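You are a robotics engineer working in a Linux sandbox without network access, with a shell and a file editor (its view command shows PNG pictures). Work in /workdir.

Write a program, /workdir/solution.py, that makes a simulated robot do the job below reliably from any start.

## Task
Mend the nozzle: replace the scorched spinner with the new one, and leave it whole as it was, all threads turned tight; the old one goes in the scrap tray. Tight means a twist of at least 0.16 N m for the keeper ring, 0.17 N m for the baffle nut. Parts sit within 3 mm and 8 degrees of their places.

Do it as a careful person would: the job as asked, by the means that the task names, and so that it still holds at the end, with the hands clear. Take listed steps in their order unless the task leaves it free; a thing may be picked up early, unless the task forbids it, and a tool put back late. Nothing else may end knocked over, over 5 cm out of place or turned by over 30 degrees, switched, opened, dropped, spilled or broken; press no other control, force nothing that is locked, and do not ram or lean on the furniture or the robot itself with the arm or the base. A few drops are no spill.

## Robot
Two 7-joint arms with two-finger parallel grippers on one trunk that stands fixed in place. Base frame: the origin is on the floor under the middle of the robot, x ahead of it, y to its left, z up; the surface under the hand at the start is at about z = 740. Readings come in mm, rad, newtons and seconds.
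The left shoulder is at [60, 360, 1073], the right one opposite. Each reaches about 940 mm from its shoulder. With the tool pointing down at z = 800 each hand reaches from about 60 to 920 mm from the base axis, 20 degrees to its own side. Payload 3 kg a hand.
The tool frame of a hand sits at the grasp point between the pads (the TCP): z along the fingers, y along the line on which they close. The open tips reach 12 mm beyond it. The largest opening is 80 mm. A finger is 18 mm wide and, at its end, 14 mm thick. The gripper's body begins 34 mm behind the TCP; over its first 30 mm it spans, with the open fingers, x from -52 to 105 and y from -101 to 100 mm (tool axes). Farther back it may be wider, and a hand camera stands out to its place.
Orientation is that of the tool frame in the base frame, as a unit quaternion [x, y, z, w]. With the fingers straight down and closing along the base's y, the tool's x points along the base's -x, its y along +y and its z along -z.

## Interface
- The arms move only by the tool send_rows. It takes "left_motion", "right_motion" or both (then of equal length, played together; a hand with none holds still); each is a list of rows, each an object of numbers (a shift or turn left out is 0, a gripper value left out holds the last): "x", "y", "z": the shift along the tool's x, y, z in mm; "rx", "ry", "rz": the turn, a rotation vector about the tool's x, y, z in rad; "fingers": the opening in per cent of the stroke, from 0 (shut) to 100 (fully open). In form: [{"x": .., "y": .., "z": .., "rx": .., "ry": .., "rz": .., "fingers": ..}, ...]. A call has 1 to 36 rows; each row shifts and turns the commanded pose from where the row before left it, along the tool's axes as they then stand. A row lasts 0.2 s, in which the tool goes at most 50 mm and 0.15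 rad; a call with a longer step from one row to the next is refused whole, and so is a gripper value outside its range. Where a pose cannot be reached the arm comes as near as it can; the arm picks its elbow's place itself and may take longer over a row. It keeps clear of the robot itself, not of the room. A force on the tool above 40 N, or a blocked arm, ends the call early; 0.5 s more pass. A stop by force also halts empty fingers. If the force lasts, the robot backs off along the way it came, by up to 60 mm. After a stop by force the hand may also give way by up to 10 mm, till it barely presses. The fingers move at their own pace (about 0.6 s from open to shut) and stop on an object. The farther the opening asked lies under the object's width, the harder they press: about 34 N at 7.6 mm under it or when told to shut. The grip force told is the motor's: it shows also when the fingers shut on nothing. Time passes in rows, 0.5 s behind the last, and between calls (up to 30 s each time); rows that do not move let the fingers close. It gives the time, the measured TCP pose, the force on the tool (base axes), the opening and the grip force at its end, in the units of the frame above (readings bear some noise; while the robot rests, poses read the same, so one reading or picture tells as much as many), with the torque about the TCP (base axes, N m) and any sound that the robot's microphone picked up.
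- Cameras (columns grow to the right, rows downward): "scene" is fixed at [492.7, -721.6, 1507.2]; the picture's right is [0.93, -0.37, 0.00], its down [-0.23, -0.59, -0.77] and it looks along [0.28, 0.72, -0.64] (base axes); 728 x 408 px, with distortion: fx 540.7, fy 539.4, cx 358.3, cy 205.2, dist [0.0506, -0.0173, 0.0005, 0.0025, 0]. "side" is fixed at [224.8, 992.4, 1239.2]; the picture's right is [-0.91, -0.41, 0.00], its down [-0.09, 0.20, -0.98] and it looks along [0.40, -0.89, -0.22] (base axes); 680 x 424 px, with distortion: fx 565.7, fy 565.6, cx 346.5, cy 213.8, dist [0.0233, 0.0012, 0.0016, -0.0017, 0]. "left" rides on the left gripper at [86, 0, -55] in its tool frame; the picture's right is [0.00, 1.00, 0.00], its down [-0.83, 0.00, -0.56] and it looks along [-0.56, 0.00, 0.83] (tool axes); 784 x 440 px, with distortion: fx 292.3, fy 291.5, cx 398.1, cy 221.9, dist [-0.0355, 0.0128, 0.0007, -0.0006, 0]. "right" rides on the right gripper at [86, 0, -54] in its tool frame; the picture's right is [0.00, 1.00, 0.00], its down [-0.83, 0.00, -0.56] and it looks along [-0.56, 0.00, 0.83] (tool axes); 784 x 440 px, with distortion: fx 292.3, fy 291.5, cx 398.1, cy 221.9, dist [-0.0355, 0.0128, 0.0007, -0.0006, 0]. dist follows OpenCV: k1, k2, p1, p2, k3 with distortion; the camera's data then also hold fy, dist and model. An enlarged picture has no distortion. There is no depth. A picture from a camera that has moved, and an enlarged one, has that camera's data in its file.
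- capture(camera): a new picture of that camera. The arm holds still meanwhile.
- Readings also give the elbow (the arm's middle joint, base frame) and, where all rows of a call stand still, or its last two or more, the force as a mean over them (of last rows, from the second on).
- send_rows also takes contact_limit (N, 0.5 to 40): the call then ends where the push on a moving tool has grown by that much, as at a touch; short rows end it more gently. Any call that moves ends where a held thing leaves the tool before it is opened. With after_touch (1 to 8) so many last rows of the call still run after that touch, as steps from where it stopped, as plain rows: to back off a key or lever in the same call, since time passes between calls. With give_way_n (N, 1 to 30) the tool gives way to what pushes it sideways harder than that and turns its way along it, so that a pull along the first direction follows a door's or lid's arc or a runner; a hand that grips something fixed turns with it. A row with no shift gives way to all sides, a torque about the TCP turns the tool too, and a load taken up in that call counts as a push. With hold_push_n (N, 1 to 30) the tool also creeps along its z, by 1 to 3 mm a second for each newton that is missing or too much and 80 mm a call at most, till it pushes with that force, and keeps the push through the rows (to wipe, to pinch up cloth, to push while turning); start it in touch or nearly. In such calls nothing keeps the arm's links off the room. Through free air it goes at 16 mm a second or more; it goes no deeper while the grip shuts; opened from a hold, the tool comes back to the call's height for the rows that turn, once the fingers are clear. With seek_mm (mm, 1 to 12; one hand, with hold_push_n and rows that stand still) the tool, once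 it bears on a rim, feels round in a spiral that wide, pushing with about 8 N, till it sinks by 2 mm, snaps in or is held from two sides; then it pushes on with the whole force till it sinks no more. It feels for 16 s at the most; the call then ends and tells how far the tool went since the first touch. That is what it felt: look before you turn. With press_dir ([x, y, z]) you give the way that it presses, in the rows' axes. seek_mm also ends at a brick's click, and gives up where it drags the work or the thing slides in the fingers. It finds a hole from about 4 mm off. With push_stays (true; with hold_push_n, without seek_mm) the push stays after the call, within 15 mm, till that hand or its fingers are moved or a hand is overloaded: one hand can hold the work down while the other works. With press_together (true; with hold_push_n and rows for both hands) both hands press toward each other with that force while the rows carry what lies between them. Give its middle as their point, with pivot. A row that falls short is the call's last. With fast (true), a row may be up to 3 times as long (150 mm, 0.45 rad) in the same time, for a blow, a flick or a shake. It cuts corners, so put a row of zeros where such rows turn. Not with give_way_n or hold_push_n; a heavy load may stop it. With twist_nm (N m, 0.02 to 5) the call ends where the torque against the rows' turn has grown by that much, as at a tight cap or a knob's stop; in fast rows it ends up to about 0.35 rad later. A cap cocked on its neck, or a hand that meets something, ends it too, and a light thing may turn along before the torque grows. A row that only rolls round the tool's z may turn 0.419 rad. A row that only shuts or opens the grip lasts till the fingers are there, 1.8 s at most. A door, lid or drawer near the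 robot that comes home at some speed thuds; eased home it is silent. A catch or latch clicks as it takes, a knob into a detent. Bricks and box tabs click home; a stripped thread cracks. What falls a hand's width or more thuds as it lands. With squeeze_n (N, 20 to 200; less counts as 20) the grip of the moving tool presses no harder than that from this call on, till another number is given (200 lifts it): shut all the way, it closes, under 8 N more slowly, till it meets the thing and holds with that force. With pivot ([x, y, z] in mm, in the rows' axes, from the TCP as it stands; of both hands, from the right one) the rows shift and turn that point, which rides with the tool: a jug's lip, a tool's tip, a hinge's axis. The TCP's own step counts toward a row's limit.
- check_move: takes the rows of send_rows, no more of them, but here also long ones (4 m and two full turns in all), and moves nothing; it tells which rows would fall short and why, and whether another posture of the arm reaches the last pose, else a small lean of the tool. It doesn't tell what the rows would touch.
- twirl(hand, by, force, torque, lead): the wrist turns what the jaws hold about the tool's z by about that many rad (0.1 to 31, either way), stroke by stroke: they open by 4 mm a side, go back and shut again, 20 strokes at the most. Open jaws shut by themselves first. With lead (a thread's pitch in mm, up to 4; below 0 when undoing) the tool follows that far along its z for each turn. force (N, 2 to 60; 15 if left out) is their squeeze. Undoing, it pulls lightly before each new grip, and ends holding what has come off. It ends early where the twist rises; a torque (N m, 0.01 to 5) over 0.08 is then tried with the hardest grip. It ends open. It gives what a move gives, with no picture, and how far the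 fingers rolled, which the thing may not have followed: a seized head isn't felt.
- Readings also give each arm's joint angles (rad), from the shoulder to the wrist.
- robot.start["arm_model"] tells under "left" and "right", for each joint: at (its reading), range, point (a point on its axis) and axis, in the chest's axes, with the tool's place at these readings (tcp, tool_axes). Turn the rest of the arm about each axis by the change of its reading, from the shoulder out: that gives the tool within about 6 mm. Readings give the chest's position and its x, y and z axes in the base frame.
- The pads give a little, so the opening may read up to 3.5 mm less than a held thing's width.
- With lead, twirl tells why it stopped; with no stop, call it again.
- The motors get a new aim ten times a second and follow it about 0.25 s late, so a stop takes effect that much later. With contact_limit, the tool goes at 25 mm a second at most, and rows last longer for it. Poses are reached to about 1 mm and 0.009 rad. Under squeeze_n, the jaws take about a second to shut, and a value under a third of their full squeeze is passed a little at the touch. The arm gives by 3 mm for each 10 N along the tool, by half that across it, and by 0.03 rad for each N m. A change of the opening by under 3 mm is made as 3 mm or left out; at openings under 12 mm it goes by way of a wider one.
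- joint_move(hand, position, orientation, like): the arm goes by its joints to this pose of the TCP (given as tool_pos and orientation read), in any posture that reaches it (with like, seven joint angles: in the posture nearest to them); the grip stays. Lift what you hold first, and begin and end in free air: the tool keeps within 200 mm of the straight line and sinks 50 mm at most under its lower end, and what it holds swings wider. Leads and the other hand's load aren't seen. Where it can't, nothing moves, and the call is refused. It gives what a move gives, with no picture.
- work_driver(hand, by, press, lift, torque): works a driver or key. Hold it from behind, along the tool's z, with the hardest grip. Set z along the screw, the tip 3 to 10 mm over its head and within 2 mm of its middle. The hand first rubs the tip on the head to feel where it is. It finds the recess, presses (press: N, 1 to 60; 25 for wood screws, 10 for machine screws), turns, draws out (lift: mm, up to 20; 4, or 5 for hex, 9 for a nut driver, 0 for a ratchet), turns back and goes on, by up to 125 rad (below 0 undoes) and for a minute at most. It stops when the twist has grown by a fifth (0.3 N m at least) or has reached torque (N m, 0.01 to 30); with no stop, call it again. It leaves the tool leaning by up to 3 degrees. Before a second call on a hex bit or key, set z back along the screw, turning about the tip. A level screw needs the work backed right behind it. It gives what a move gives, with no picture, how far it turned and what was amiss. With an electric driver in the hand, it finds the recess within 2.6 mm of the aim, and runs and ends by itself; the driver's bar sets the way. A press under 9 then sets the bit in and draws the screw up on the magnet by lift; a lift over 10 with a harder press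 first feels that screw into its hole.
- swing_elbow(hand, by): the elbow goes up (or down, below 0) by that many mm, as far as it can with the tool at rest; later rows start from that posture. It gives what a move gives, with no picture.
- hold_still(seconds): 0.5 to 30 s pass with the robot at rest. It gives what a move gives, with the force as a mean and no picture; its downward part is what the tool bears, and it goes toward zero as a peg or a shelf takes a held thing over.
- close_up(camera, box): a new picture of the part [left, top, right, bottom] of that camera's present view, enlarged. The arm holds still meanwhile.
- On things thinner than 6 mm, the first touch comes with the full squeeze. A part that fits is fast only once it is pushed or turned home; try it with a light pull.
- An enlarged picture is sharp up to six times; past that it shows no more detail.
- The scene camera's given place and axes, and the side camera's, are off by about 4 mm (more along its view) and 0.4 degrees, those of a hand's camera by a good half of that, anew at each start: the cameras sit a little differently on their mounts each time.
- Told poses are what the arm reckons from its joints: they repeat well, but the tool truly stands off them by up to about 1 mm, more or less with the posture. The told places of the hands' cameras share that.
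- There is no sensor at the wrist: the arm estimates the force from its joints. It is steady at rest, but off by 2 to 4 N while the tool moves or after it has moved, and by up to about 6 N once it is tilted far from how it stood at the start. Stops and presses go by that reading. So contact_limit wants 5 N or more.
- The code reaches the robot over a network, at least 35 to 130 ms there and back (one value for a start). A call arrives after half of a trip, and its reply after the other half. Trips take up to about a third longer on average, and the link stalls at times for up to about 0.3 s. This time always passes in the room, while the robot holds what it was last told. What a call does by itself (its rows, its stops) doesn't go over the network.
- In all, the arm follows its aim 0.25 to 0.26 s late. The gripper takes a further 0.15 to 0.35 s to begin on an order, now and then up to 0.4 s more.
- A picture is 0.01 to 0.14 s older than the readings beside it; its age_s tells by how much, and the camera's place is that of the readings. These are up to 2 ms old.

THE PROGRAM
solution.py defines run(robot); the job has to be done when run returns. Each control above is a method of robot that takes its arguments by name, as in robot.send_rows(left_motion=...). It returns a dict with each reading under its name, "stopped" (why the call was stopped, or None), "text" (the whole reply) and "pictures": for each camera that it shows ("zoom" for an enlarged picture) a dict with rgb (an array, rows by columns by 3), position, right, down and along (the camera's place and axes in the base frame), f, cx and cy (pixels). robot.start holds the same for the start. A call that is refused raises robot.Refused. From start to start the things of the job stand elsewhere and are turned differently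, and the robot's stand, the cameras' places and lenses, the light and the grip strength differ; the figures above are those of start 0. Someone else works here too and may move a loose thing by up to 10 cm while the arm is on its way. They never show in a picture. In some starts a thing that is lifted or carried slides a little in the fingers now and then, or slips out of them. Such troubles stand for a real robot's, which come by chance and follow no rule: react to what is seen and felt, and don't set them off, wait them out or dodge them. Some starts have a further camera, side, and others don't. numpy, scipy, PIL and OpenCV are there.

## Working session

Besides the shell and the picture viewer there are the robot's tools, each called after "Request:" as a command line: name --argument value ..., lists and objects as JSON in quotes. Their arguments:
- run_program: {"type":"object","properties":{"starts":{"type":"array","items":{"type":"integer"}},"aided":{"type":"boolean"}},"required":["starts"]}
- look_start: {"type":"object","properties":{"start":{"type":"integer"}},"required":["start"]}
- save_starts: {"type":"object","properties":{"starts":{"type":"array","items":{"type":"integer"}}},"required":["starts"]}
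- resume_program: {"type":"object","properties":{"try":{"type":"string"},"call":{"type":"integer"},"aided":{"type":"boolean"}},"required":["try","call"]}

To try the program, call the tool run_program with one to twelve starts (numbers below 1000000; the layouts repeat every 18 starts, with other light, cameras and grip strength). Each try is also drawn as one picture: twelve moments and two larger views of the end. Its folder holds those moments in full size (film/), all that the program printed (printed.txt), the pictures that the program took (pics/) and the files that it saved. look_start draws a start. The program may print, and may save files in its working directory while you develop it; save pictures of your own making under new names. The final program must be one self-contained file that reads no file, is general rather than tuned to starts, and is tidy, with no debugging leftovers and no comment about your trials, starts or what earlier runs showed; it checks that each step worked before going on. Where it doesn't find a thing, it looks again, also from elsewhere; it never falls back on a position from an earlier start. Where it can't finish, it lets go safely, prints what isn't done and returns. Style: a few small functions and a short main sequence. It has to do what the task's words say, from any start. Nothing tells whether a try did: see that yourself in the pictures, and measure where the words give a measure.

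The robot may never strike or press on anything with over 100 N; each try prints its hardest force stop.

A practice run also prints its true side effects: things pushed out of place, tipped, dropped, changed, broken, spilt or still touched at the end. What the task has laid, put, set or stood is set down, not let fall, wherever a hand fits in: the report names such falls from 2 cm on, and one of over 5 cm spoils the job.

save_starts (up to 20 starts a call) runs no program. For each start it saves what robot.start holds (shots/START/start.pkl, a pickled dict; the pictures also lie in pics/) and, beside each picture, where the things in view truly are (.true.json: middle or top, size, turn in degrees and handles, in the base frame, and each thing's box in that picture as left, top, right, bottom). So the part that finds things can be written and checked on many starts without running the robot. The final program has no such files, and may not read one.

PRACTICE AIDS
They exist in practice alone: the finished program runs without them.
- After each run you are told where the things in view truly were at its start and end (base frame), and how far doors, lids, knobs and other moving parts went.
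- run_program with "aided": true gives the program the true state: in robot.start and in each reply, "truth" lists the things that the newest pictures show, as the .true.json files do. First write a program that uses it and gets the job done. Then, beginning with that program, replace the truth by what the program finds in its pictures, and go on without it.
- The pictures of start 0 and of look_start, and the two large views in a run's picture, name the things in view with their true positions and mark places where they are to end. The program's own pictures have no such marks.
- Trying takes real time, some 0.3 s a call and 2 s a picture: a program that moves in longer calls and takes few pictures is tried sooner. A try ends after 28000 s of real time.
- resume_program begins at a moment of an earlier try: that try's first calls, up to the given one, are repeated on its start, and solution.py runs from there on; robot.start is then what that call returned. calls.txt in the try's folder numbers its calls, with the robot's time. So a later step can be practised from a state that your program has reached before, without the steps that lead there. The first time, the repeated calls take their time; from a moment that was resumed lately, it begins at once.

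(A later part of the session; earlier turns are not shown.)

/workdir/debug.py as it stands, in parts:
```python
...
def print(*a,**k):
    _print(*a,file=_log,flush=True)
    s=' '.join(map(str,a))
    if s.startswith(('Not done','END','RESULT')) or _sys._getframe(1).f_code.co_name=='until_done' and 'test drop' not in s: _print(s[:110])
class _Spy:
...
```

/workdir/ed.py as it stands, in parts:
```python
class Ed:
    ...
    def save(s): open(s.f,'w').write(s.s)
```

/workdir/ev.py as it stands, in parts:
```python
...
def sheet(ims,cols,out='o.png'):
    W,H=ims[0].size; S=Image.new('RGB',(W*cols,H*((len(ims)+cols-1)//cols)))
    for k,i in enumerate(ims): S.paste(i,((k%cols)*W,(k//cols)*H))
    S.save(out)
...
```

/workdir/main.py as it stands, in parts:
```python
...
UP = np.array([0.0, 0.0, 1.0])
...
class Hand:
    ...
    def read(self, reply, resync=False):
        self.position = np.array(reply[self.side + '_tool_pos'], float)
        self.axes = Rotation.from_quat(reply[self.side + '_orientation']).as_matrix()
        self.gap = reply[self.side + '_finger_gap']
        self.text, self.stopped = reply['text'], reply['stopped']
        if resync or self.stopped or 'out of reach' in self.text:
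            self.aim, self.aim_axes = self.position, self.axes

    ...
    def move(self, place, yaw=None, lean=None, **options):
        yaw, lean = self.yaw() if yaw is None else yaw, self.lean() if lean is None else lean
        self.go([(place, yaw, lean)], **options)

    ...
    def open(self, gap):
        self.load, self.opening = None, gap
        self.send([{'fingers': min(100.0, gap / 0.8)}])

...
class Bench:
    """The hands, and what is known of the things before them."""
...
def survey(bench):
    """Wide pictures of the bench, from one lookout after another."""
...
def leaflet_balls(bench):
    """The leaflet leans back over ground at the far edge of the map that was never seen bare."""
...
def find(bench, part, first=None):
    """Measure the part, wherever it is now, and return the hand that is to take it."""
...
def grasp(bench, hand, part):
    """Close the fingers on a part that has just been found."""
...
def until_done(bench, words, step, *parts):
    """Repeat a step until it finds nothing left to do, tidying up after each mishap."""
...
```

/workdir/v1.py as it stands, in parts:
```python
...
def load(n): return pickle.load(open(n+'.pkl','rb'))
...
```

```bash
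cd /workdir; cat > t45.py <<'EOF'
import glob,json,sys,numpy as np
from PIL import Image, ImageDraw
rows=[]
for s in sys.argv[1:]:
    Z=sorted(glob.glob('runs/%s/pics/*_zoom.json'%s)); keep=[]
    for z in Z:
        j=json.load(open(z)); keep.append((z,j.get('position')))
    end=np.array(keep[-1][1])
    near=[z for z,p in keep if np.linalg.norm(np.array(p)[:2]-end[:2])<4 and p[2]<1050]
    rows.append((s,near[2:6]+near[-12:]))
W=196;H=110; M=Image.new('RGB',(W*8,H*2*len(rows)))
for r,(s,zs) in enumerate(rows):
    for k,z in enumerate(zs):
        im=Image.open(z[:-4]+'png').convert('RGB').crop((150,0,634,272+50)).resize((W,H),Image.LANCZOS); ImageDraw.Draw(im).text((2,2),s[-3:]+' '+z[-13:-10],fill=(255,255,0)); M.paste(im,((k%8)*W,(2*r+k//8)*H))
M.save('o.png')
EOF
python3 t45.py 035_start200 035_start201 035_start206; python3 - <<'EOF'
import glob,pickle,fv
L=[];U=[]
for f in sorted(glob.glob('/workdir/runs/02[79]*/fit*.pkl')+glob.glob('/workdir/runs/03[0-4]*/fit*.pkl')):
    d=pickle.load(open(f,'rb'))
    if d['name']=='baffle disc' and d['truth'] and d['who']=='inspect' and d['score']>0.7 and d['guess'][2]<800: (L if d['truth']['tilt']>170 else U).append(f)
print(L[:4],len(U))
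if L: fv.sheet(L[:2]+U[:2],'/workdir/o2.png',4,392)
EOF
```

```text
['/workdir/runs/029_start15/fit035.pkl', '/workdir/runs/029_start15/fit061.pkl', '/workdir/runs/029_start16/fit041.pkl', '/workdir/runs/029_start8/fit030.pkl'] 102
```

View /workdir/o.png

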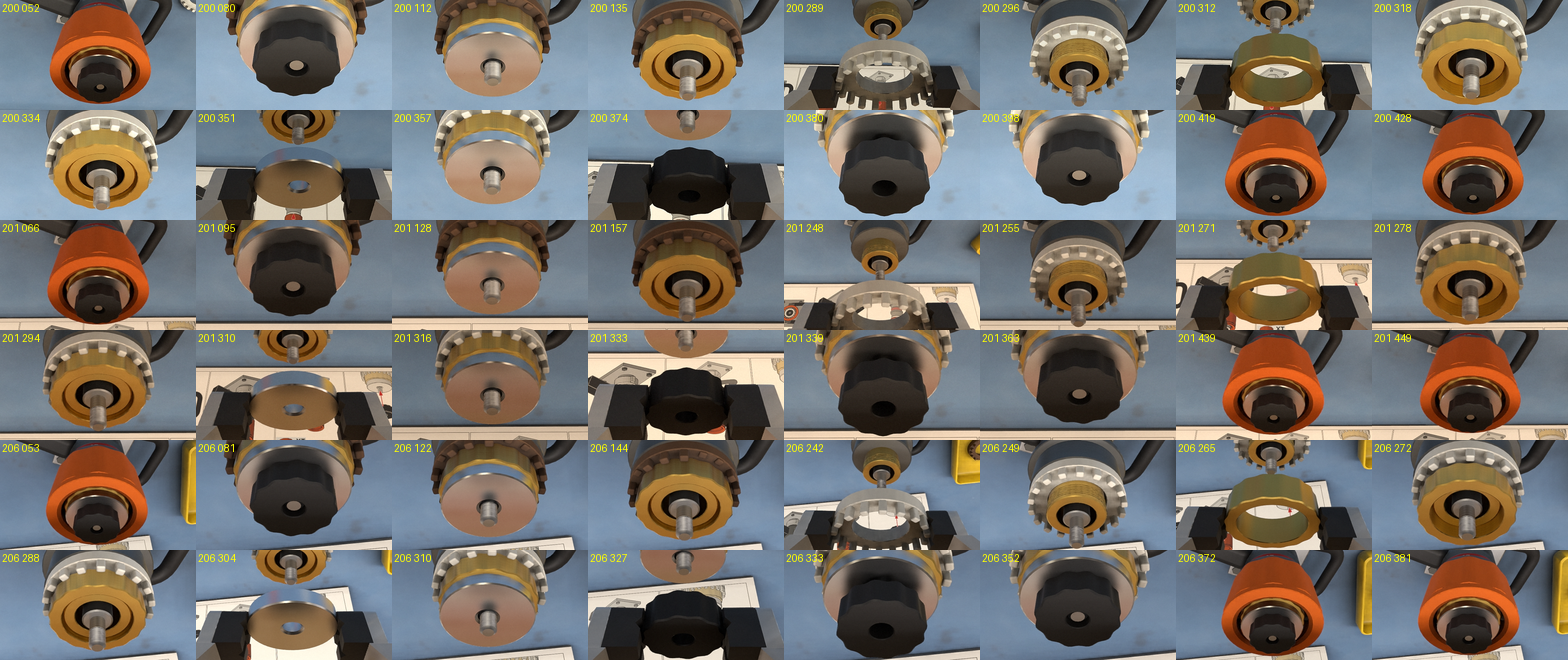

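View /workdir/o2.png

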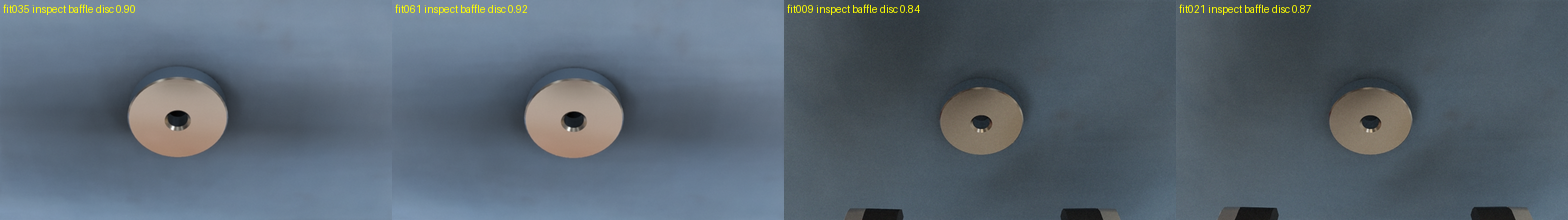

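```bash
cd /workdir; cat > h8.py <<'EOF'


def run(robot):
    bench = Bench(robot)
    assert until_done(bench, 'nozzle', find_nozzle)
    bench.before = list(survey(bench)); bench.leaflet = leaflet_balls(bench)
    def measure(part):
        hand = find(bench, part); grasp(bench, hand, part); hand.load = None
        zero = robot.hold_still(seconds=1)['right_wrist_torque'][2]; out = []
        for i in range(20):
            r = robot.send_rows(right_motion=[{'rz': -0.01}, {}, {}]); out.append(round(zero - r['right_wrist_torque'][2], 2))
        print(part.name, 'zero', zero, 'undoing twist', out, 'best mean of 5: %.2f' % np.convolve(out, np.ones(5) / 5, 'valid').max())
        hand.read(r, resync=True); hand.open(part.width + 12)
    until_done(bench, 'bumper', take_off, bench.bumper)
    measure(bench.nut)
    until_done(bench, 'nut', take_off, bench.nut); until_done(bench, 'disc', take_off, bench.disc)
    measure(bench.keeper)
EOF
cat main.py h8.py > solution.py
```

```text
(no output)
```

Request:
resume_program --try "035_start206" --call 346

```text
start 206: the program ran to its end; ended at 1486 s after 168 calls; force stops 0; side effects: none; picture: runs/036_start206/film.png
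truly, at the start (base frame, mm): spinner middle [473.0, 128.0, 748.0], turned 109.0 degrees; baffle disc middle [660.0, 10.0, 909.0], turned -20.0 degrees; keeper ring middle [660.0, 10.0, 897.0], turned -20.0 degrees; baffle nut middle [660.0, 10.0, 919.0], turned -20.0 degrees; rubber bumper middle [660.0, 10.0, 883.0], turned -20.0 degrees; scorched spinner middle [660.0, 10.0, 888.0], turned -20.0 degrees; scrap top [717.0, 167.0, 744.0], turned -170.0 degrees
truly, at the end (base frame, mm): spinner middle [660.0, 11.0, 888.0], turned 58.0 degrees; baffle disc middle [476.0, -38.0, 744.0], turned 14.0 degrees; keeper ring middle [660.0, 10.0, 897.0], turned -10.0 degrees; baffle nut middle [481.0, 73.0, 746.0], turned 27.0 degrees; rubber bumper middle [573.0, -159.0, 767.0], turned 8.0 degrees; scorched spinner middle [720.0, 165.0, 752.0], turned -35.0 degrees; scrap top [717.0, 167.0, 744.0], turned -170.0 degrees; scrap tray middle [717.0, 167.0, 755.0], turned -170.0 degrees; leaflet middle [964.0, -101.0, 873.0], turned -81.0 degrees
baffle nut zero 0.17 undoing twist [0.13, 0.12, 0.2, 0.15, 0.24, 0.15, 0.09, 0.14, 0.16, 0.19, 0.07, 0.15, 0.06, 0.21, 0.15, 0.21, 0.14, 0.14, 0.15, 0.11] best mean of 5: 0.17
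keeper ring zero 0.09 undoing twist [0.23, 0.29, 0.32, 0.25, 0.3, 0.31, 0.33, 0.27, 0.33, 0.29, 0.29, 0.33, 0.35, 0.28, 0.29, 0.29, 0.26, 0.25, 0.28, 0.22] best mean of 5: 0.32
```

```bash
cd /workdir; cat > h9.py <<'EOF'


def run(robot):
    bench = Bench(robot)
    assert until_done(bench, 'nozzle', find_nozzle)
    bench.before = list(survey(bench)); bench.leaflet = leaflet_balls(bench)
    def yaw_of(part):
        T = robot.capture(camera='right').get('truth'); T = T.get('things') if isinstance(T, dict) else T
        return next((t['yaw'] for t in T or [] if t['name'] == part.name), None)
    def sweep(n):
        return np.array([-robot.send_rows(right_motion=[{'rz': -0.012}, {}, {}])['right_wrist_torque'][2] for i in range(n)])
    def measure(part, label):
        hand = find(bench, part); y0 = yaw_of(part); grasp(bench, hand, part); hand.load = None
        held = sweep(48)
        hand.open(part.width + 14); base = sweep(12)
        hand.read(robot.hold_still(seconds=0.5), resync=True); hand.move(hand.aim + 30 * UP); hand.move(hand.aim, 0.0)
        print(part.name[:6], label, 'yaw', y0, yaw_of(part), 'base %.2f' % base[2:].mean(), (held.reshape(-1, 6).mean(1) - base[2:].mean()).round(2).tolist())
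    until_done(bench, 'bumper', take_off, bench.bumper)
    for part in (bench.nut, bench.keeper):
        measure(part, 'factory'); part.fast = False
        until_done(bench, 'tighten', put_on, part)
        measure(part, 'mine')
        if part is bench.nut:
            until_done(bench, 'nut', take_off, bench.nut); until_done(bench, 'disc', take_off, bench.disc)
EOF
cat main.py h9.py > solution.py
```

```text
(no output)
```

Request:
run_program --starts '[206,201,203,205,207,211]' --aided true

```text
start 206: the program ran to its end; ended at 753 s after 432 calls; force stops 0; side effects: none; picture: runs/037_start206/film.png
truly, at the start (base frame, mm): spinner middle [473.0, 128.0, 748.0], turned 109.0 degrees; baffle disc middle [660.0, 10.0, 909.0], turned -20.0 degrees; keeper ring middle [660.0, 10.0, 897.0], turned -20.0 degrees; baffle nut middle [660.0, 10.0, 919.0], turned -20.0 degrees; rubber bumper middle [660.0, 10.0, 883.0], turned -20.0 degrees; scorched spinner middle [660.0, 10.0, 888.0], turned -20.0 degrees; scrap top [717.0, 167.0, 744.0], turned -170.0 degrees
truly, at the end (base frame, mm): spinner middle [473.0, 128.0, 748.0], turned 109.0 degrees; baffle disc middle [658.0, -179.0, 744.0], turned 31.0 degrees; keeper ring middle [660.0, 10.0, 897.0], turned 14.0 degrees; baffle nut middle [470.0, -1.0, 746.0], turned -143.0 degrees; rubber bumper middle [532.0, -131.0, 767.0], turned 6.0 degrees; scorched spinner middle [660.0, 10.0, 888.0], turned -20.0 degrees; scrap top [717.0, 167.0, 744.0], turned -170.0 degrees; scrap tray middle [717.0, 167.0, 755.0], turned -170.0 degrees; leaflet middle [964.0, -101.0, 873.0], turned -81.0 degrees
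baffle factory yaw -20.0 16.0 base -0.08 [0.02, -0.11, -0.08, -0.04, -0.04, -0.01, -0.03, -0.03]
baffle mine yaw -36.0 -14.0 base -0.21 [0.14, 0.21, 0.3, 0.25, 0.28, 0.27, 0.22, 0.17]
disc: it slipped out of the fingers
keeper factory yaw -20.0 12.0 base -0.14 [0.25, 0.23, 0.19, 0.2, 0.18, 0.11, 0.11, 0.06]
keeper mine yaw -19.0 14.0 base -0.12 [0.2, 0.24, 0.28, 0.2, 0.14, 0.06, -0.05, -0.06]

start 201: the program ran to its end; ended at 794 s after 446 calls; force stops 0; side effects: none; picture: runs/037_start201/film.png
truly, at the start (base frame, mm): spinner middle [651.0, 12.0, 748.0], turned 10.0 degrees; baffle disc middle [760.0, -140.0, 909.0], turned -20.0 degrees; keeper ring middle [760.0, -140.0, 897.0], turned -20.0 degrees; baffle nut middle [760.0, -140.0, 919.0], turned -20.0 degrees; rubber bumper middle [760.0, -140.0, 883.0], turned -20.0 degrees; scrap top [802.0, 82.0, 744.0], turned 155.0 degrees
truly, at the end (base frame, mm): spinner middle [651.0, 12.0, 748.0], turned 10.0 degrees; baffle disc middle [758.0, -330.0, 744.0], turned 25.0 degrees; keeper ring middle [760.0, -140.0, 897.0], turned 13.0 degrees; baffle nut middle [583.0, -73.0, 746.0], turned 12.0 degrees; rubber bumper middle [621.0, -270.0, 767.0], turned -12.0 degrees; scorched spinner middle [760.0, -140.0, 888.0], turned -20.0 degrees; scrap top [802.0, 82.0, 744.0], turned 155.0 degrees; scrap tray middle [802.0, 82.0, 755.0], turned 155.0 degrees; leaflet middle [1043.0, -161.0, 873.0], turned -90.0 degrees
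baffle factory yaw -20.0 16.0 base -0.17 [-0.06, 0.1, 0.03, -0.05, -0.07, -0.04, -0.03, 0.03]
baffle mine yaw -32.0 -13.0 base -0.22 [0.18, 0.07, 0.15, 0.34, 0.23, 0.15, 0.04, 0.07]
keeper factory yaw -20.0 13.0 base -0.15 [0.32, 0.29, 0.19, 0.22, 0.18, 0.03, 0.05, 0.06]
keeper mine yaw -20.0 13.0 base -0.19 [0.21, 0.25, 0.14, 0.31, 0.13, 0.06, 0.04, -0.02]

start 203: the program ran to its end; ended at 797 s after 432 calls; force stops 0; side effects: none; picture: runs/037_start203/film.png
truly, at the start (base frame, mm): spinner middle [743.0, -38.0, 748.0], turned -11.0 degrees; baffle disc middle [710.0, -140.0, 909.0], turned -20.0 degrees; keeper ring middle [710.0, -140.0, 897.0], turned -20.0 degrees; baffle nut middle [710.0, -140.0, 919.0], turned -20.0 degrees; rubber bumper middle [710.0, -140.0, 883.0], turned -20.0 degrees; scrap top [575.0, 9.0, 744.0], turned 135.0 degrees
truly, at the end (base frame, mm): spinner middle [743.0, -38.0, 748.0], turned -11.0 degrees; baffle disc middle [519.0, -144.0, 744.0], turned 33.0 degrees; keeper ring middle [710.0, -140.0, 897.0], turned 13.0 degrees; baffle nut middle [710.0, -330.0, 746.0], turned 147.0 degrees; rubber bumper middle [572.0, -270.0, 767.0], turned -12.0 degrees; scorched spinner middle [710.0, -140.0, 888.0], turned -20.0 degrees; scrap top [575.0, 9.0, 744.0], turned 135.0 degrees; scrap tray middle [575.0, 9.0, 755.0], turned 135.0 degrees; leaflet middle [974.0, -177.0, 873.0], turned -103.0 degrees
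baffle factory yaw -20.0 16.0 base 0.22 [-0.09, -0.08, -0.07, -0.16, -0.11, -0.19, -0.06, -0.12]
baffle mine yaw -38.0 -14.0 base 0.14 [-0.09, 0.05, 0.23, 0.18, -0.0, 0.09, 0.19, 0.03]
keeper factory yaw -20.0 13.0 base 0.10 [0.17, 0.19, 0.18, 0.12, 0.13, -0.02, -0.04, 0.06]
keeper mine yaw -20.0 13.0 base 0.16 [0.25, 0.16, 0.12, -0.01, 0.01, 0.02, -0.0, -0.1]

start 205: the program ran to its end; ended at 955 s after 460 calls; force stops 0; side effects: none; picture: runs/037_start205/film.png
truly, at the start (base frame, mm): spinner middle [694.0, -162.0, 748.0], turned 35.0 degrees; baffle disc middle [760.0, -90.0, 909.0], turned -20.0 degrees; keeper ring middle [760.0, -90.0, 897.0], turned -20.0 degrees; baffle nut middle [760.0, -90.0, 919.0], turned -20.0 degrees; rubber bumper middle [760.0, -90.0, 883.0], turned -20.0 degrees; scrap top [596.0, 116.0, 744.0], turned 18.0 degrees; scrap tray middle [596.0, 116.0, 755.0], turned 18.0 degrees
truly, at the end (base frame, mm): spinner middle [694.0, -162.0, 748.0], turned 35.0 degrees; baffle disc middle [591.0, -200.0, 744.0], turned -2.0 degrees; keeper ring middle [760.0, -90.0, 897.0], turned 13.0 degrees; baffle nut middle [571.0, -104.0, 746.0], turned -169.0 degrees; rubber bumper middle [715.0, -275.0, 767.0], turned -3.0 degrees; scorched spinner middle [760.0, -90.0, 888.0], turned -20.0 degrees; scrap top [596.0, 116.0, 744.0], turned 18.0 degrees; leaflet middle [955.0, 26.0, 873.0], turned -78.0 degrees; scrap tray middle [596.0, 116.0, 755.0], turned 18.0 degrees
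baffle factory yaw -20.0 16.0 base 0.01 [0.19, 0.03, 0.08, -0.03, -0.03, -0.11, 0.07, -0.01]
baffle mine yaw -37.0 -14.0 base 0.08 [-0.1, 0.03, 0.26, 0.15, 0.13, 0.12, 0.0, 0.18]
keeper factory yaw -20.0 13.0 base 0.02 [0.26, 0.16, 0.16, 0.08, 0.19, 0.09, 0.09, -0.09]
keeper mine yaw -20.0 13.0 base 0.02 [0.28, 0.22, 0.34, 0.19, 0.16, 0.08, 0.05, 0.04]

start 207: the program ran to its end; ended at 896 s after 437 calls; force stops 0; side effects: none; picture: runs/037_start207/film.png
truly, at the start (base frame, mm): spinner middle [567.0, -103.0, 748.0], turned 20.0 degrees; baffle disc middle [660.0, -190.0, 909.0], turned -20.0 degrees; keeper ring middle [660.0, -190.0, 897.0], turned -20.0 degrees; baffle nut middle [660.0, -190.0, 919.0], turned -20.0 degrees; rubber bumper middle [660.0, -190.0, 883.0], turned -20.0 degrees; scrap top [814.0, 48.0, 744.0], turned -63.0 degrees
truly, at the end (base frame, mm): spinner middle [567.0, -103.0, 748.0], turned 20.0 degrees; baffle disc middle [660.0, 0.0, 744.0], turned 15.0 degrees; keeper ring middle [660.0, -190.0, 897.0], turned 13.0 degrees; baffle nut middle [613.0, -374.0, 746.0], turned -169.0 degrees; rubber bumper middle [470.0, -190.0, 767.0], turned 6.0 degrees; scorched spinner middle [660.0, -190.0, 888.0], turned -20.0 degrees; scrap top [814.0, 48.0, 744.0], turned -63.0 degrees; leaflet middle [888.0, -278.0, 873.0], turned -102.0 degrees; scrap tray middle [814.0, 48.0, 755.0], turned -63.0 degrees
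baffle factory yaw -20.0 16.0 base 0.07 [0.09, 0.08, -0.05, 0.0, -0.02, 0.05, -0.03, 0.01]
baffle mine yaw -36.0 -14.0 base -0.04 [0.08, 0.01, 0.13, 0.22, 0.22, 0.11, 0.07, 0.11]
keeper factory yaw -20.0 12.0 base 0.05 [0.34, 0.17, 0.23, 0.21, 0.16, 0.03, 0.08, -0.01]
keeper mine yaw -20.0 13.0 base 0.08 [0.13, 0.14, 0.14, 0.01, -0.07, -0.07, -0.09, -0.14]

start 211: the program ran to its end; ended at 890 s after 437 calls; force stops 0; side effects: none; picture: runs/037_start211/film.png
truly, at the start (base frame, mm): spinner middle [571.0, 132.0, 748.0], turned 45.0 degrees; baffle disc middle [660.0, -90.0, 909.0], turned -20.0 degrees; keeper ring middle [660.0, -90.0, 897.0], turned -20.0 degrees; baffle nut middle [660.0, -90.0, 919.0], turned -20.0 degrees; rubber bumper middle [660.0, -90.0, 883.0], turned -20.0 degrees; scrap top [718.0, 156.0, 744.0], turned -110.0 degrees
truly, at the end (base frame, mm): spinner middle [571.0, 132.0, 748.0], turned 45.0 degrees; baffle disc middle [619.0, -275.0, 744.0], turned 7.0 degrees; keeper ring middle [660.0, -90.0, 897.0], turned 13.0 degrees; baffle nut middle [533.0, -231.0, 746.0], turned -178.0 degrees; rubber bumper middle [498.0, 8.0, 767.0], turned 23.0 degrees; scorched spinner middle [660.0, -90.0, 888.0], turned -20.0 degrees; scrap top [718.0, 156.0, 744.0], turned -110.0 degrees; leaflet middle [920.0, 13.0, 873.0], turned -95.0 degrees; scrap tray middle [718.0, 156.0, 755.0], turned -110.0 degrees
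baffle factory yaw -20.0 16.0 base -0.01 [0.0, -0.1, -0.11, -0.12, -0.14, -0.15, -0.01, 0.01]
baffle mine yaw -36.0 -14.0 base -0.08 [0.0, 0.11, 0.26, 0.21, 0.2, 0.22, 0.12, 0.02]
keeper factory yaw -20.0 13.0 base -0.05 [0.29, 0.28, 0.19, 0.1, 0.04, -0.0, 0.02, 0.01]
keeper mine yaw -20.0 13.0 base -0.05 [0.14, 0.18, 0.26, 0.19, 0.22, 0.17, 0.03, -0.04]
```

```bash
cd /workdir; python3 - <<'EOF'
s=open('h9.py').read()
i=s.index("    for part in (bench.nut, bench.keeper):")
s=s[:i]+"    measure(bench.nut, 'as left')\n"
s=s.replace("held = sweep(48)","held = sweep(72)")
open('h10.py','w').write(s)
EOF
cat main.py h10.py > solution.py
```

```text
(no output)
```

Request:
resume_program --try "035_start206" --call 346 --aided true

```text
start 206: the program ran to its end; ended at 1278 s after 157 calls; force stops 0; side effects: none; picture: runs/038_start206/film.png
truly, at the start (base frame, mm): spinner middle [473.0, 128.0, 748.0], turned 109.0 degrees; baffle disc middle [660.0, 10.0, 909.0], turned -20.0 degrees; keeper ring middle [660.0, 10.0, 897.0], turned -20.0 degrees; baffle nut middle [660.0, 10.0, 919.0], turned -20.0 degrees; rubber bumper middle [660.0, 10.0, 883.0], turned -20.0 degrees; scorched spinner middle [660.0, 10.0, 888.0], turned -20.0 degrees; scrap top [717.0, 167.0, 744.0], turned -170.0 degrees
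truly, at the end (base frame, mm): spinner middle [660.0, 11.0, 888.0], turned 58.0 degrees; baffle disc middle [660.0, 10.0, 909.0], turned -20.0 degrees; keeper ring middle [660.0, 10.0, 897.0], turned -21.0 degrees; baffle nut middle [660.0, 10.0, 919.0], turned -177.0 degrees; rubber bumper middle [471.0, 10.0, 767.0], turned 25.0 degrees; scorched spinner middle [720.0, 165.0, 752.0], turned -35.0 degrees; scrap top [717.0, 167.0, 744.0], turned -170.0 degrees; scrap tray middle [717.0, 167.0, 755.0], turned -170.0 degrees; leaflet middle [964.0, -101.0, 873.0], turned -81.0 degrees
baffle as left yaw 151.0 -177.0 base -0.19 [0.24, 0.25, 0.22, 0.2, 0.34, 0.27, 0.29, 0.2, 0.22, 0.11, 0.1, 0.05]
```

```bash
cd /workdir; cp main.py solution.py; cmp solution.py final_035.py && echo same
```

```text
same
```

Request:
run_program --starts '[212,213,214,215,216,217,218,219,220,221,222,223]'

```text
start 212: the program ran to its end; ended at 1028 s after 337 calls; force stops 0; side effects: none; picture: runs/039_start212/film.png
truly, at the start (base frame, mm): spinner middle [626.0, 7.0, 748.0], turned -69.0 degrees; baffle disc middle [710.0, -90.0, 909.0], turned -20.0 degrees; keeper ring middle [710.0, -90.0, 897.0], turned -20.0 degrees; baffle nut middle [710.0, -90.0, 919.0], turned -20.0 degrees; rubber bumper middle [710.0, -90.0, 883.0], turned -20.0 degrees; scrap top [762.0, 192.0, 744.0], turned -58.0 degrees
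truly, at the end (base frame, mm): spinner middle [710.0, -90.0, 888.0], turned -68.0 degrees; baffle disc middle [710.0, -89.0, 909.0], turned 3.0 degrees; keeper ring middle [710.0, -90.0, 897.0], turned 160.0 degrees; baffle nut middle [710.0, -90.0, 919.0], turned 142.0 degrees; rubber bumper middle [710.0, -90.0, 883.0], turned -24.0 degrees; scorched spinner middle [767.0, 189.0, 752.0], turned 52.0 degrees; scrap top [762.0, 192.0, 744.0], turned -58.0 degrees
take off the baffle disc: it slipped out of the fingers

start 213: the program ran to its end; ended at 1024 s after 314 calls; force stops 0; side effects: none; picture: runs/039_start213/film.png
truly, at the start (base frame, mm): spinner middle [451.0, -130.0, 748.0], turned 122.0 degrees; baffle disc middle [660.0, -190.0, 909.0], turned -20.0 degrees; keeper ring middle [660.0, -190.0, 897.0], turned -20.0 degrees; baffle nut middle [660.0, -190.0, 919.0], turned -20.0 degrees; rubber bumper middle [660.0, -190.0, 883.0], turned -20.0 degrees; scrap top [739.0, 68.0, 744.0], turned -70.0 degrees
truly, at the end (base frame, mm): spinner middle [660.0, -190.0, 888.0], turned 83.0 degrees; baffle disc middle [660.0, -190.0, 909.0], turned -20.0 degrees; keeper ring middle [660.0, -190.0, 897.0], turned 165.0 degrees; baffle nut middle [660.0, -190.0, 919.0], turned 144.0 degrees; rubber bumper middle [660.0, -190.0, 883.0], turned -11.0 degrees; scorched spinner middle [743.0, 71.0, 752.0], turned 153.0 degrees; scrap top [739.0, 68.0, 744.0], turned -70.0 degrees

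start 214: the program ran to its end; ended at 1103 s after 333 calls; force stops 0; side effects: none; picture: runs/039_start214/film.png
truly, at the start (base frame, mm): spinner middle [629.0, -176.0, 748.0], turned -114.0 degrees; baffle disc middle [710.0, -90.0, 909.0], turned -20.0 degrees; keeper ring middle [710.0, -90.0, 897.0], turned -20.0 degrees; baffle nut middle [710.0, -90.0, 919.0], turned -20.0 degrees; rubber bumper middle [710.0, -90.0, 883.0], turned -20.0 degrees; scrap top [719.0, 81.0, 744.0], turned 103.0 degrees; scrap tray middle [719.0, 81.0, 755.0], turned 103.0 degrees
truly, at the end (base frame, mm): spinner middle [710.0, -90.0, 888.0], turned -131.0 degrees; baffle disc middle [710.0, -90.0, 909.0], turned -20.0 degrees; keeper ring middle [710.0, -90.0, 897.0], turned 5.0 degrees; baffle nut middle [710.0, -90.0, 919.0], turned 144.0 degrees; rubber bumper middle [710.0, -90.0, 883.0], turned -10.0 degrees; scorched spinner middle [723.0, 84.0, 752.0], turned 23.0 degrees; scrap top [719.0, 81.0, 744.0], turned 103.0 degrees

start 215: the program ran to its end; ended at 1065 s after 346 calls; force stops 0; side effects: none; picture: runs/039_start215/film.png
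truly, at the start (base frame, mm): spinner middle [697.0, 81.0, 748.0], turned -50.0 degrees; baffle disc middle [760.0, -40.0, 909.0], turned -20.0 degrees; keeper ring middle [760.0, -40.0, 897.0], turned -20.0 degrees; baffle nut middle [760.0, -40.0, 919.0], turned -20.0 degrees; rubber bumper middle [760.0, -40.0, 883.0], turned -20.0 degrees; scrap top [804.0, 218.0, 744.0], turned -56.0 degrees
truly, at the end (base frame, mm): spinner middle [760.0, -40.0, 888.0], turned -127.0 degrees; baffle disc middle [760.0, -40.0, 909.0], turned -21.0 degrees; keeper ring middle [760.0, -40.0, 897.0], turned 165.0 degrees; baffle nut middle [760.0, -40.0, 919.0], turned 144.0 degrees; rubber bumper middle [760.0, -40.0, 883.0], turned -19.0 degrees; scorched spinner middle [809.0, 216.0, 752.0], turned 55.0 degrees; scrap top [804.0, 218.0, 744.0], turned -56.0 degrees

start 216: the program ran to its end; ended at 1048 s after 323 calls; force stops 0; side effects: none; picture: runs/039_start216/film.png
truly, at the start (base frame, mm): spinner middle [686.0, -49.0, 748.0], turned -42.0 degrees; baffle disc middle [760.0, -190.0, 909.0], turned -20.0 degrees; keeper ring middle [760.0, -190.0, 897.0], turned -20.0 degrees; baffle nut middle [760.0, -190.0, 919.0], turned -20.0 degrees; rubber bumper middle [760.0, -190.0, 883.0], turned -20.0 degrees; scrap top [828.0, -34.0, 744.0], turned 116.0 degrees
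truly, at the end (base frame, mm): spinner middle [761.0, -190.0, 888.0], turned -42.0 degrees; baffle disc middle [761.0, -189.0, 909.0], turned -20.0 degrees; keeper ring middle [760.0, -190.0, 897.0], turned 5.0 degrees; baffle nut middle [760.0, -190.0, 919.0], turned 142.0 degrees; rubber bumper middle [760.0, -190.0, 883.0], turned -18.0 degrees; scorched spinner middle [830.0, -35.0, 752.0], turned -11.0 degrees; scrap top [829.0, -34.0, 744.0], turned 116.0 degrees

start 217: the program ran to its end; ended at 1101 s after 341 calls; force stops 0; side effects: none; picture: runs/039_start217/film.png
truly, at the start (base frame, mm): spinner middle [618.0, -154.0, 748.0], turned 56.0 degrees; baffle disc middle [660.0, -40.0, 909.0], turned -20.0 degrees; keeper ring middle [660.0, -40.0, 897.0], turned -20.0 degrees; baffle nut middle [660.0, -40.0, 919.0], turned -20.0 degrees; rubber bumper middle [660.0, -40.0, 883.0], turned -20.0 degrees; scrap top [549.0, 99.0, 744.0], turned -51.0 degrees
truly, at the end (base frame, mm): spinner middle [660.0, -39.0, 888.0], turned 126.0 degrees; baffle disc middle [660.0, -40.0, 909.0], turned -20.0 degrees; keeper ring middle [660.0, -40.0, 897.0], turned 160.0 degrees; baffle nut middle [660.0, -40.0, 919.0], turned 142.0 degrees; rubber bumper middle [660.0, -40.0, 883.0], turned -30.0 degrees; scorched spinner middle [552.0, 100.0, 752.0], turned -12.0 degrees; scrap top [549.0, 99.0, 744.0], turned -51.0 degrees

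start 218: the program ran to its end; ended at 1266 s after 373 calls; force stops 0; side effects: none; picture: runs/039_start218/film.png
truly, at the start (base frame, mm): spinner middle [653.0, -28.0, 748.0], turned -59.0 degrees; baffle disc middle [660.0, -140.0, 909.0], turned -20.0 degrees; keeper ring middle [660.0, -140.0, 897.0], turned -20.0 degrees; baffle nut middle [660.0, -140.0, 919.0], turned -20.0 degrees; rubber bumper middle [660.0, -140.0, 883.0], turned -20.0 degrees; scrap top [788.0, 103.0, 744.0], turned -65.0 degrees
truly, at the end (base frame, mm): spinner middle [660.0, -140.0, 888.0], turned -91.0 degrees; baffle disc middle [660.0, -140.0, 909.0], turned -20.0 degrees; keeper ring middle [660.0, -140.0, 897.0], turned 162.0 degrees; baffle nut middle [660.0, -140.0, 919.0], turned 137.0 degrees; rubber bumper middle [660.0, -140.0, 883.0], turned -15.0 degrees; scorched spinner middle [792.0, 100.0, 752.0], turned 49.0 degrees; scrap top [788.0, 103.0, 744.0], turned -65.0 degrees

start 219: the program ran to its end; ended at 1046 s after 343 calls; force stops 0; side effects: none; picture: runs/039_start219/film.png
truly, at the start (base frame, mm): spinner middle [651.0, 12.0, 748.0], turned 10.0 degrees; baffle disc middle [760.0, -140.0, 909.0], turned -20.0 degrees; keeper ring middle [760.0, -140.0, 897.0], turned -20.0 degrees; baffle nut middle [760.0, -140.0, 919.0], turned -20.0 degrees; rubber bumper middle [760.0, -140.0, 883.0], turned -20.0 degrees; scrap top [802.0, 82.0, 744.0], turned 155.0 degrees
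truly, at the end (base frame, mm): spinner middle [760.0, -140.0, 888.0], turned -28.0 degrees; baffle disc middle [760.0, -140.0, 909.0], turned -20.0 degrees; keeper ring middle [760.0, -140.0, 897.0], turned 159.0 degrees; baffle nut middle [760.0, -140.0, 919.0], turned 143.0 degrees; rubber bumper middle [760.0, -140.0, 883.0], turned -16.0 degrees; scorched spinner middle [807.0, 81.0, 752.0], turned 93.0 degrees; scrap top [802.0, 82.0, 744.0], turned 155.0 degrees

start 220: the program ran to its end; ended at 1161 s after 375 calls; force stops 0; side effects: none; picture: runs/039_start220/film.png
truly, at the start (base frame, mm): spinner middle [712.0, -22.0, 748.0], turned -114.0 degrees; baffle disc middle [660.0, -140.0, 909.0], turned -20.0 degrees; keeper ring middle [660.0, -140.0, 897.0], turned -20.0 degrees; baffle nut middle [660.0, -140.0, 919.0], turned -20.0 degrees; rubber bumper middle [660.0, -140.0, 883.0], turned -20.0 degrees; scrap top [721.0, 114.0, 744.0], turned -103.0 degrees; scrap tray middle [721.0, 114.0, 755.0], turned -103.0 degrees
truly, at the end (base frame, mm): spinner middle [660.0, -140.0, 888.0], turned 149.0 degrees; baffle disc middle [660.0, -140.0, 909.0], turned -20.0 degrees; keeper ring middle [660.0, -140.0, 897.0], turned 4.0 degrees; baffle nut middle [660.0, -140.0, 919.0], turned 142.0 degrees; rubber bumper middle [660.0, -140.0, 883.0], turned -11.0 degrees; scorched spinner middle [725.0, 116.0, 752.0], turned 177.0 degrees; scrap top [720.0, 114.0, 744.0], turned -103.0 degrees
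scrap the scorched spinner: the arm does not reach there

start 221: the program ran to its end; ended at 1255 s after 424 calls; force stops 0; side effects: none; picture: runs/039_start221/film.png
truly, at the start (base frame, mm): spinner middle [743.0, -39.0, 748.0], turned -11.0 degrees; baffle disc middle [710.0, -140.0, 909.0], turned -20.0 degrees; keeper ring middle [710.0, -140.0, 897.0], turned -20.0 degrees; baffle nut middle [710.0, -140.0, 919.0], turned -20.0 degrees; rubber bumper middle [710.0, -140.0, 883.0], turned -20.0 degrees; scrap top [575.0, 9.0, 744.0], turned 135.0 degrees; scrap tray middle [575.0, 9.0, 755.0], turned 135.0 degrees
truly, at the end (base frame, mm): spinner middle [710.0, -140.0, 888.0], turned -111.0 degrees; baffle disc middle [710.0, -140.0, 909.0], turned -20.0 degrees; keeper ring middle [710.0, -140.0, 897.0], turned -155.0 degrees; baffle nut middle [710.0, -140.0, 919.0], turned 145.0 degrees; rubber bumper middle [710.0, -140.0, 883.0], turned -17.0 degrees; scorched spinner middle [577.0, 9.0, 752.0], turned 57.0 degrees; scrap top [575.0, 9.0, 744.0], turned 135.0 degrees
take off the baffle nut: it slipped out of the fingers
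put on the keeper ring: it slipped out of the fingers
put on the keeper ring: it slipped out of the fingers
put on the keeper ring: it slipped out of the fingers

start 222: the program ran to its end; ended at 1138 s after 341 calls; force stops 0; side effects: none; picture: runs/039_start222/film.png
truly, at the start (base frame, mm): spinner middle [547.0, 13.0, 748.0], turned 163.0 degrees; baffle disc middle [760.0, -90.0, 909.0], turned -20.0 degrees; keeper ring middle [760.0, -90.0, 897.0], turned -20.0 degrees; baffle nut middle [760.0, -90.0, 919.0], turned -20.0 degrees; rubber bumper middle [760.0, -90.0, 883.0], turned -20.0 degrees; scrap top [746.0, 65.0, 744.0], turned -100.0 degrees; scrap tray middle [746.0, 65.0, 755.0], turned -100.0 degrees
truly, at the end (base frame, mm): spinner middle [760.0, -90.0, 888.0], turned 129.0 degrees; baffle disc middle [761.0, -90.0, 909.0], turned -20.0 degrees; keeper ring middle [760.0, -90.0, 897.0], turned -150.0 degrees; baffle nut middle [760.0, -90.0, 919.0], turned 144.0 degrees; rubber bumper middle [760.0, -90.0, 883.0], turned -12.0 degrees; scorched spinner middle [750.0, 67.0, 752.0], turned -164.0 degrees; scrap top [746.0, 65.0, 744.0], turned -100.0 degrees

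start 223: the program ran to its end; ended at 1122 s after 346 calls; force stops 0; side effects: none; picture: runs/039_start223/film.png
truly, at the start (base frame, mm): spinner middle [694.0, -162.0, 748.0], turned 35.0 degrees; baffle disc middle [760.0, -90.0, 909.0], turned -20.0 degrees; keeper ring middle [760.0, -90.0, 897.0], turned -20.0 degrees; baffle nut middle [760.0, -90.0, 919.0], turned -20.0 degrees; rubber bumper middle [760.0, -90.0, 883.0], turned -20.0 degrees; scrap top [596.0, 117.0, 744.0], turned 18.0 degrees; scrap tray middle [596.0, 117.0, 755.0], turned 18.0 degrees
truly, at the end (base frame, mm): spinner middle [760.0, -89.0, 888.0], turned 10.0 degrees; baffle disc middle [760.0, -89.0, 909.0], turned -19.0 degrees; keeper ring middle [760.0, -90.0, 897.0], turned -102.0 degrees; baffle nut middle [760.0, -90.0, 919.0], turned 144.0 degrees; rubber bumper middle [760.0, -90.0, 883.0], turned -25.0 degrees; scorched spinner middle [599.0, 122.0, 752.0], turned 57.0 degrees; scrap top [596.0, 117.0, 744.0], turned 18.0 degrees
```

```bash
cd /workdir; for s in 212 213 214 215 216 217 218 219 220 221 222 223; do echo -n "$s:$(grep -c twirl runs/039_start$s/calls.txt) "; done; echo; grep twirl runs/039_start218/calls.txt | tr '\n' ';'; echo; python3 - <<'EOF'
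import glob,json,numpy as np
from PIL import Image, ImageDraw
Z=sorted(glob.glob('/workdir/runs/039_start221/pics/*_zoom.png'))
Z=[z for z in Z if int(z[-12:-9])>215][:48]
W=196;H=110; M=Image.new('RGB',(W*8,H*((len(Z)+7)//8)))
for k,z in enumerate(Z):
    p=json.load(open(z[:-3]+'json'))['position']
    im=Image.open(z).convert('RGB').resize((W,H),Image.LANCZOS); ImageDraw.Draw(im).text((2,2),z[-12:-9]+' %d %d %d'%tuple(p),fill=(255,255,0)); M.paste(im,((k%8)*W,(k//8)*H))
M.save('/workdir/o.png')
EOF
```

```text
212:12 213:12 214:13 215:12 216:12 217:14 218:15 219:12 220:13 221:12 222:15 223:12 
72 172.1 s twirl;75 248.7 s twirl;78 282.4 s twirl;121 412.7 s twirl;124 447.4 s twirl;265 750.0 s twirl;267 790.1 s twirl;269 803.9 s twirl;323 936.7 s twirl;325 1000.4 s twirl;327 1076.8 s twirl;329 1107.2 s twirl;331 1155.7 s twirl;333 1195.4 s twirl;335 1208.6 s twirl;
```

View /workdir/o.png

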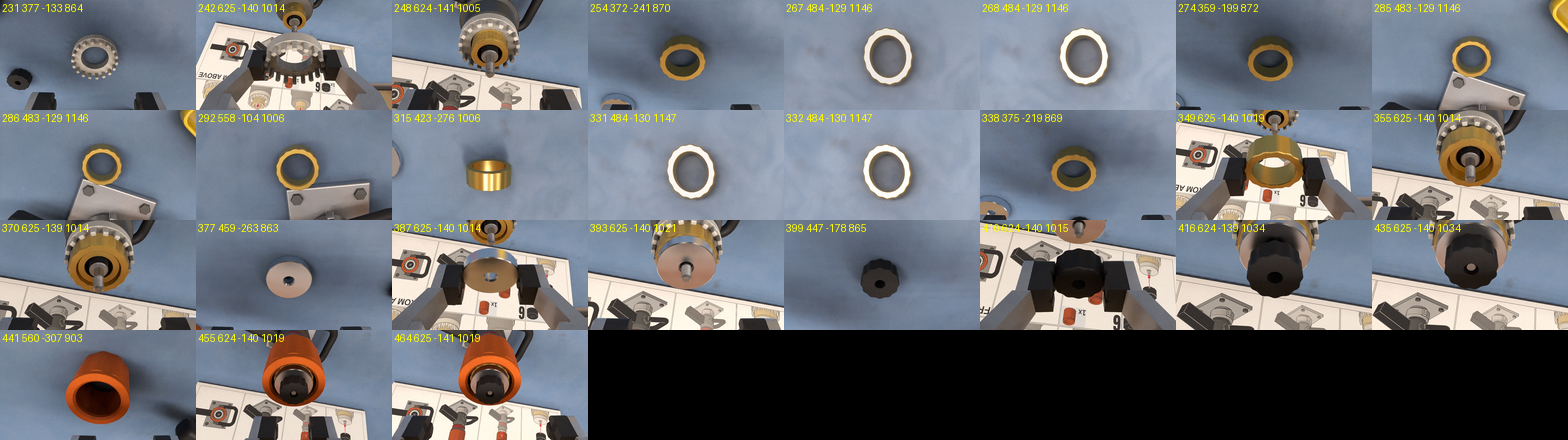

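```bash
cd /workdir; cat main.py debug.py > solution.py; cat >> solution.py <<'EOF'
_ud=until_done
def until_done(bench, words, step, *parts):
    if words.startswith('put on'): return False
    return _ud(bench, words, step, *parts)
EOF
sed -i "s/s.startswith(('Not done','END','RESULT'))/s.startswith(('END','RESULT'))/" solution.py
```

```text
(no output)
```

Request:
run_program --starts '[220,238,256,114,240,258]' --aided true

```text
start 220: the program ran to its end; ended at 555 s after 179 calls; force stops 0; side effects: none; picture: runs/040_start220/film.png
truly, at the start (base frame, mm): spinner middle [712.0, -22.0, 748.0], turned -114.0 degrees; baffle disc middle [660.0, -140.0, 909.0], turned -20.0 degrees; keeper ring middle [660.0, -140.0, 897.0], turned -20.0 degrees; baffle nut middle [660.0, -140.0, 919.0], turned -20.0 degrees; rubber bumper middle [660.0, -140.0, 883.0], turned -20.0 degrees; scrap top [721.0, 114.0, 744.0], turned -103.0 degrees; scrap tray middle [721.0, 114.0, 755.0], turned -103.0 degrees
truly, at the end (base frame, mm): spinner middle [712.0, -22.0, 748.0], turned -114.0 degrees; baffle disc middle [497.0, -43.0, 744.0], turned 14.0 degrees; keeper ring middle [568.0, 26.0, 748.0], turned 10.0 degrees; baffle nut middle [633.0, -327.0, 746.0], turned -162.0 degrees; rubber bumper middle [480.0, -198.0, 767.0], turned -3.0 degrees; scorched spinner middle [724.0, 116.0, 752.0], turned 178.0 degrees; scrap top [721.0, 114.0, 744.0], turned -103.0 degrees
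END sim 555 s, real 189 s, cpu 10

start 238: the program ran to its end; ended at 514 s after 171 calls; force stops 0; side effects: none; picture: runs/040_start238/film.png
truly, at the start (base frame, mm): spinner middle [712.0, -22.0, 748.0], turned -114.0 degrees; baffle disc middle [660.0, -140.0, 909.0], turned -20.0 degrees; keeper ring middle [660.0, -140.0, 897.0], turned -20.0 degrees; baffle nut middle [660.0, -140.0, 919.0], turned -20.0 degrees; rubber bumper middle [660.0, -140.0, 883.0], turned -20.0 degrees; scrap top [721.0, 114.0, 744.0], turned -103.0 degrees
truly, at the end (base frame, mm): spinner middle [712.0, -22.0, 748.0], turned -114.0 degrees; baffle disc middle [546.0, 12.0, 744.0], turned 22.0 degrees; keeper ring middle [660.0, -331.0, 748.0], turned 144.0 degrees; baffle nut middle [546.0, -292.0, 746.0], turned 173.0 degrees; rubber bumper middle [470.0, -139.0, 767.0], turned 6.0 degrees; scorched spinner middle [724.0, 115.0, 752.0], turned 179.0 degrees; scrap top [720.0, 114.0, 744.0], turned -103.0 degrees
END sim 514 s, real 179 s, cpu 10

start 256: the program ran to its end; ended at 516 s after 174 calls; force stops 0; side effects: none; picture: runs/040_start256/film.png
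truly, at the start (base frame, mm): spinner middle [712.0, -22.0, 748.0], turned -113.0 degrees; baffle disc middle [660.0, -140.0, 909.0], turned -20.0 degrees; keeper ring middle [660.0, -140.0, 897.0], turned -20.0 degrees; baffle nut middle [660.0, -140.0, 919.0], turned -20.0 degrees; rubber bumper middle [660.0, -140.0, 883.0], turned -20.0 degrees; scrap top [721.0, 114.0, 744.0], turned -103.0 degrees
truly, at the end (base frame, mm): spinner middle [712.0, -22.0, 748.0], turned -113.0 degrees; baffle disc middle [476.0, -186.0, 744.0], turned 6.0 degrees; keeper ring middle [502.0, -35.0, 748.0], turned -166.0 degrees; baffle nut middle [577.0, 31.0, 746.0], turned -161.0 degrees; rubber bumper middle [638.0, -329.0, 767.0], turned -46.0 degrees; scorched spinner middle [724.0, 117.0, 752.0], turned 178.0 degrees; scrap top [721.0, 114.0, 744.0], turned -103.0 degrees
END sim 516 s, real 188 s, cpu 10

start 114: the program ran to its end; ended at 533 s after 174 calls; force stops 0; side effects: none; picture: runs/040_start114/film.png
truly, at the start (base frame, mm): spinner middle [547.0, 14.0, 748.0], turned 163.0 degrees; baffle disc middle [760.0, -90.0, 909.0], turned -20.0 degrees; keeper ring middle [760.0, -90.0, 897.0], turned -20.0 degrees; baffle nut middle [760.0, -90.0, 919.0], turned -20.0 degrees; rubber bumper middle [760.0, -90.0, 883.0], turned -20.0 degrees; scrap top [746.0, 65.0, 744.0], turned -100.0 degrees
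truly, at the end (base frame, mm): spinner middle [547.0, 14.0, 748.0], turned 163.0 degrees; baffle disc middle [597.0, -258.0, 744.0], turned -11.0 degrees; keeper ring middle [519.0, -94.0, 748.0], turned -165.0 degrees; baffle nut middle [584.0, -161.0, 746.0], turned -178.0 degrees; rubber bumper middle [730.0, -278.0, 767.0], turned 6.0 degrees; scorched spinner middle [748.0, 66.0, 752.0], turned 135.0 degrees; scrap top [746.0, 65.0, 744.0], turned -100.0 degrees
END sim 533 s, real 184 s, cpu 9

start 240: the program ran to its end; ended at 532 s after 180 calls; force stops 0; side effects: none; picture: runs/040_start240/film.png
truly, at the start (base frame, mm): spinner middle [547.0, 14.0, 748.0], turned 163.0 degrees; baffle disc middle [760.0, -90.0, 909.0], turned -20.0 degrees; keeper ring middle [760.0, -90.0, 897.0], turned -20.0 degrees; baffle nut middle [760.0, -90.0, 919.0], turned -20.0 degrees; rubber bumper middle [760.0, -90.0, 883.0], turned -20.0 degrees; scrap top [746.0, 65.0, 744.0], turned -100.0 degrees
truly, at the end (base frame, mm): spinner middle [547.0, 14.0, 748.0], turned 163.0 degrees; baffle disc middle [569.0, -211.0, 744.0], turned -3.0 degrees; keeper ring middle [483.0, -82.0, 748.0], turned -164.0 degrees; baffle nut middle [572.0, -116.0, 746.0], turned -169.0 degrees; rubber bumper middle [694.0, -267.0, 767.0], turned -12.0 degrees; scorched spinner middle [751.0, 68.0, 752.0], turned -164.0 degrees; scrap top [746.0, 65.0, 744.0], turned -100.0 degrees
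END sim 532 s, real 191 s, cpu 9

start 258: the program ran to its end; ended at 579 s after 189 calls; force stops 0; side effects: none; picture: runs/040_start258/film.png
truly, at the start (base frame, mm): spinner middle [547.0, 13.0, 748.0], turned 163.0 degrees; baffle disc middle [760.0, -90.0, 909.0], turned -20.0 degrees; keeper ring middle [760.0, -90.0, 897.0], turned -20.0 degrees; baffle nut middle [760.0, -90.0, 919.0], turned -20.0 degrees; rubber bumper middle [760.0, -90.0, 883.0], turned -20.0 degrees; scrap top [746.0, 65.0, 744.0], turned -100.0 degrees
truly, at the end (base frame, mm): spinner middle [547.0, 13.0, 748.0], turned 163.0 degrees; baffle disc middle [649.0, -307.0, 744.0], turned -28.0 degrees; keeper ring middle [501.0, -85.0, 748.0], turned -159.0 degrees; baffle nut middle [740.0, -279.0, 746.0], turned -161.0 degrees; rubber bumper middle [595.0, -183.0, 767.0], turned -2.0 degrees; scorched spinner middle [750.0, 66.0, 752.0], turned -165.0 degrees; scrap top [746.0, 65.0, 744.0], turned -100.0 degrees
END sim 579 s, real 201 s, cpu 10
```

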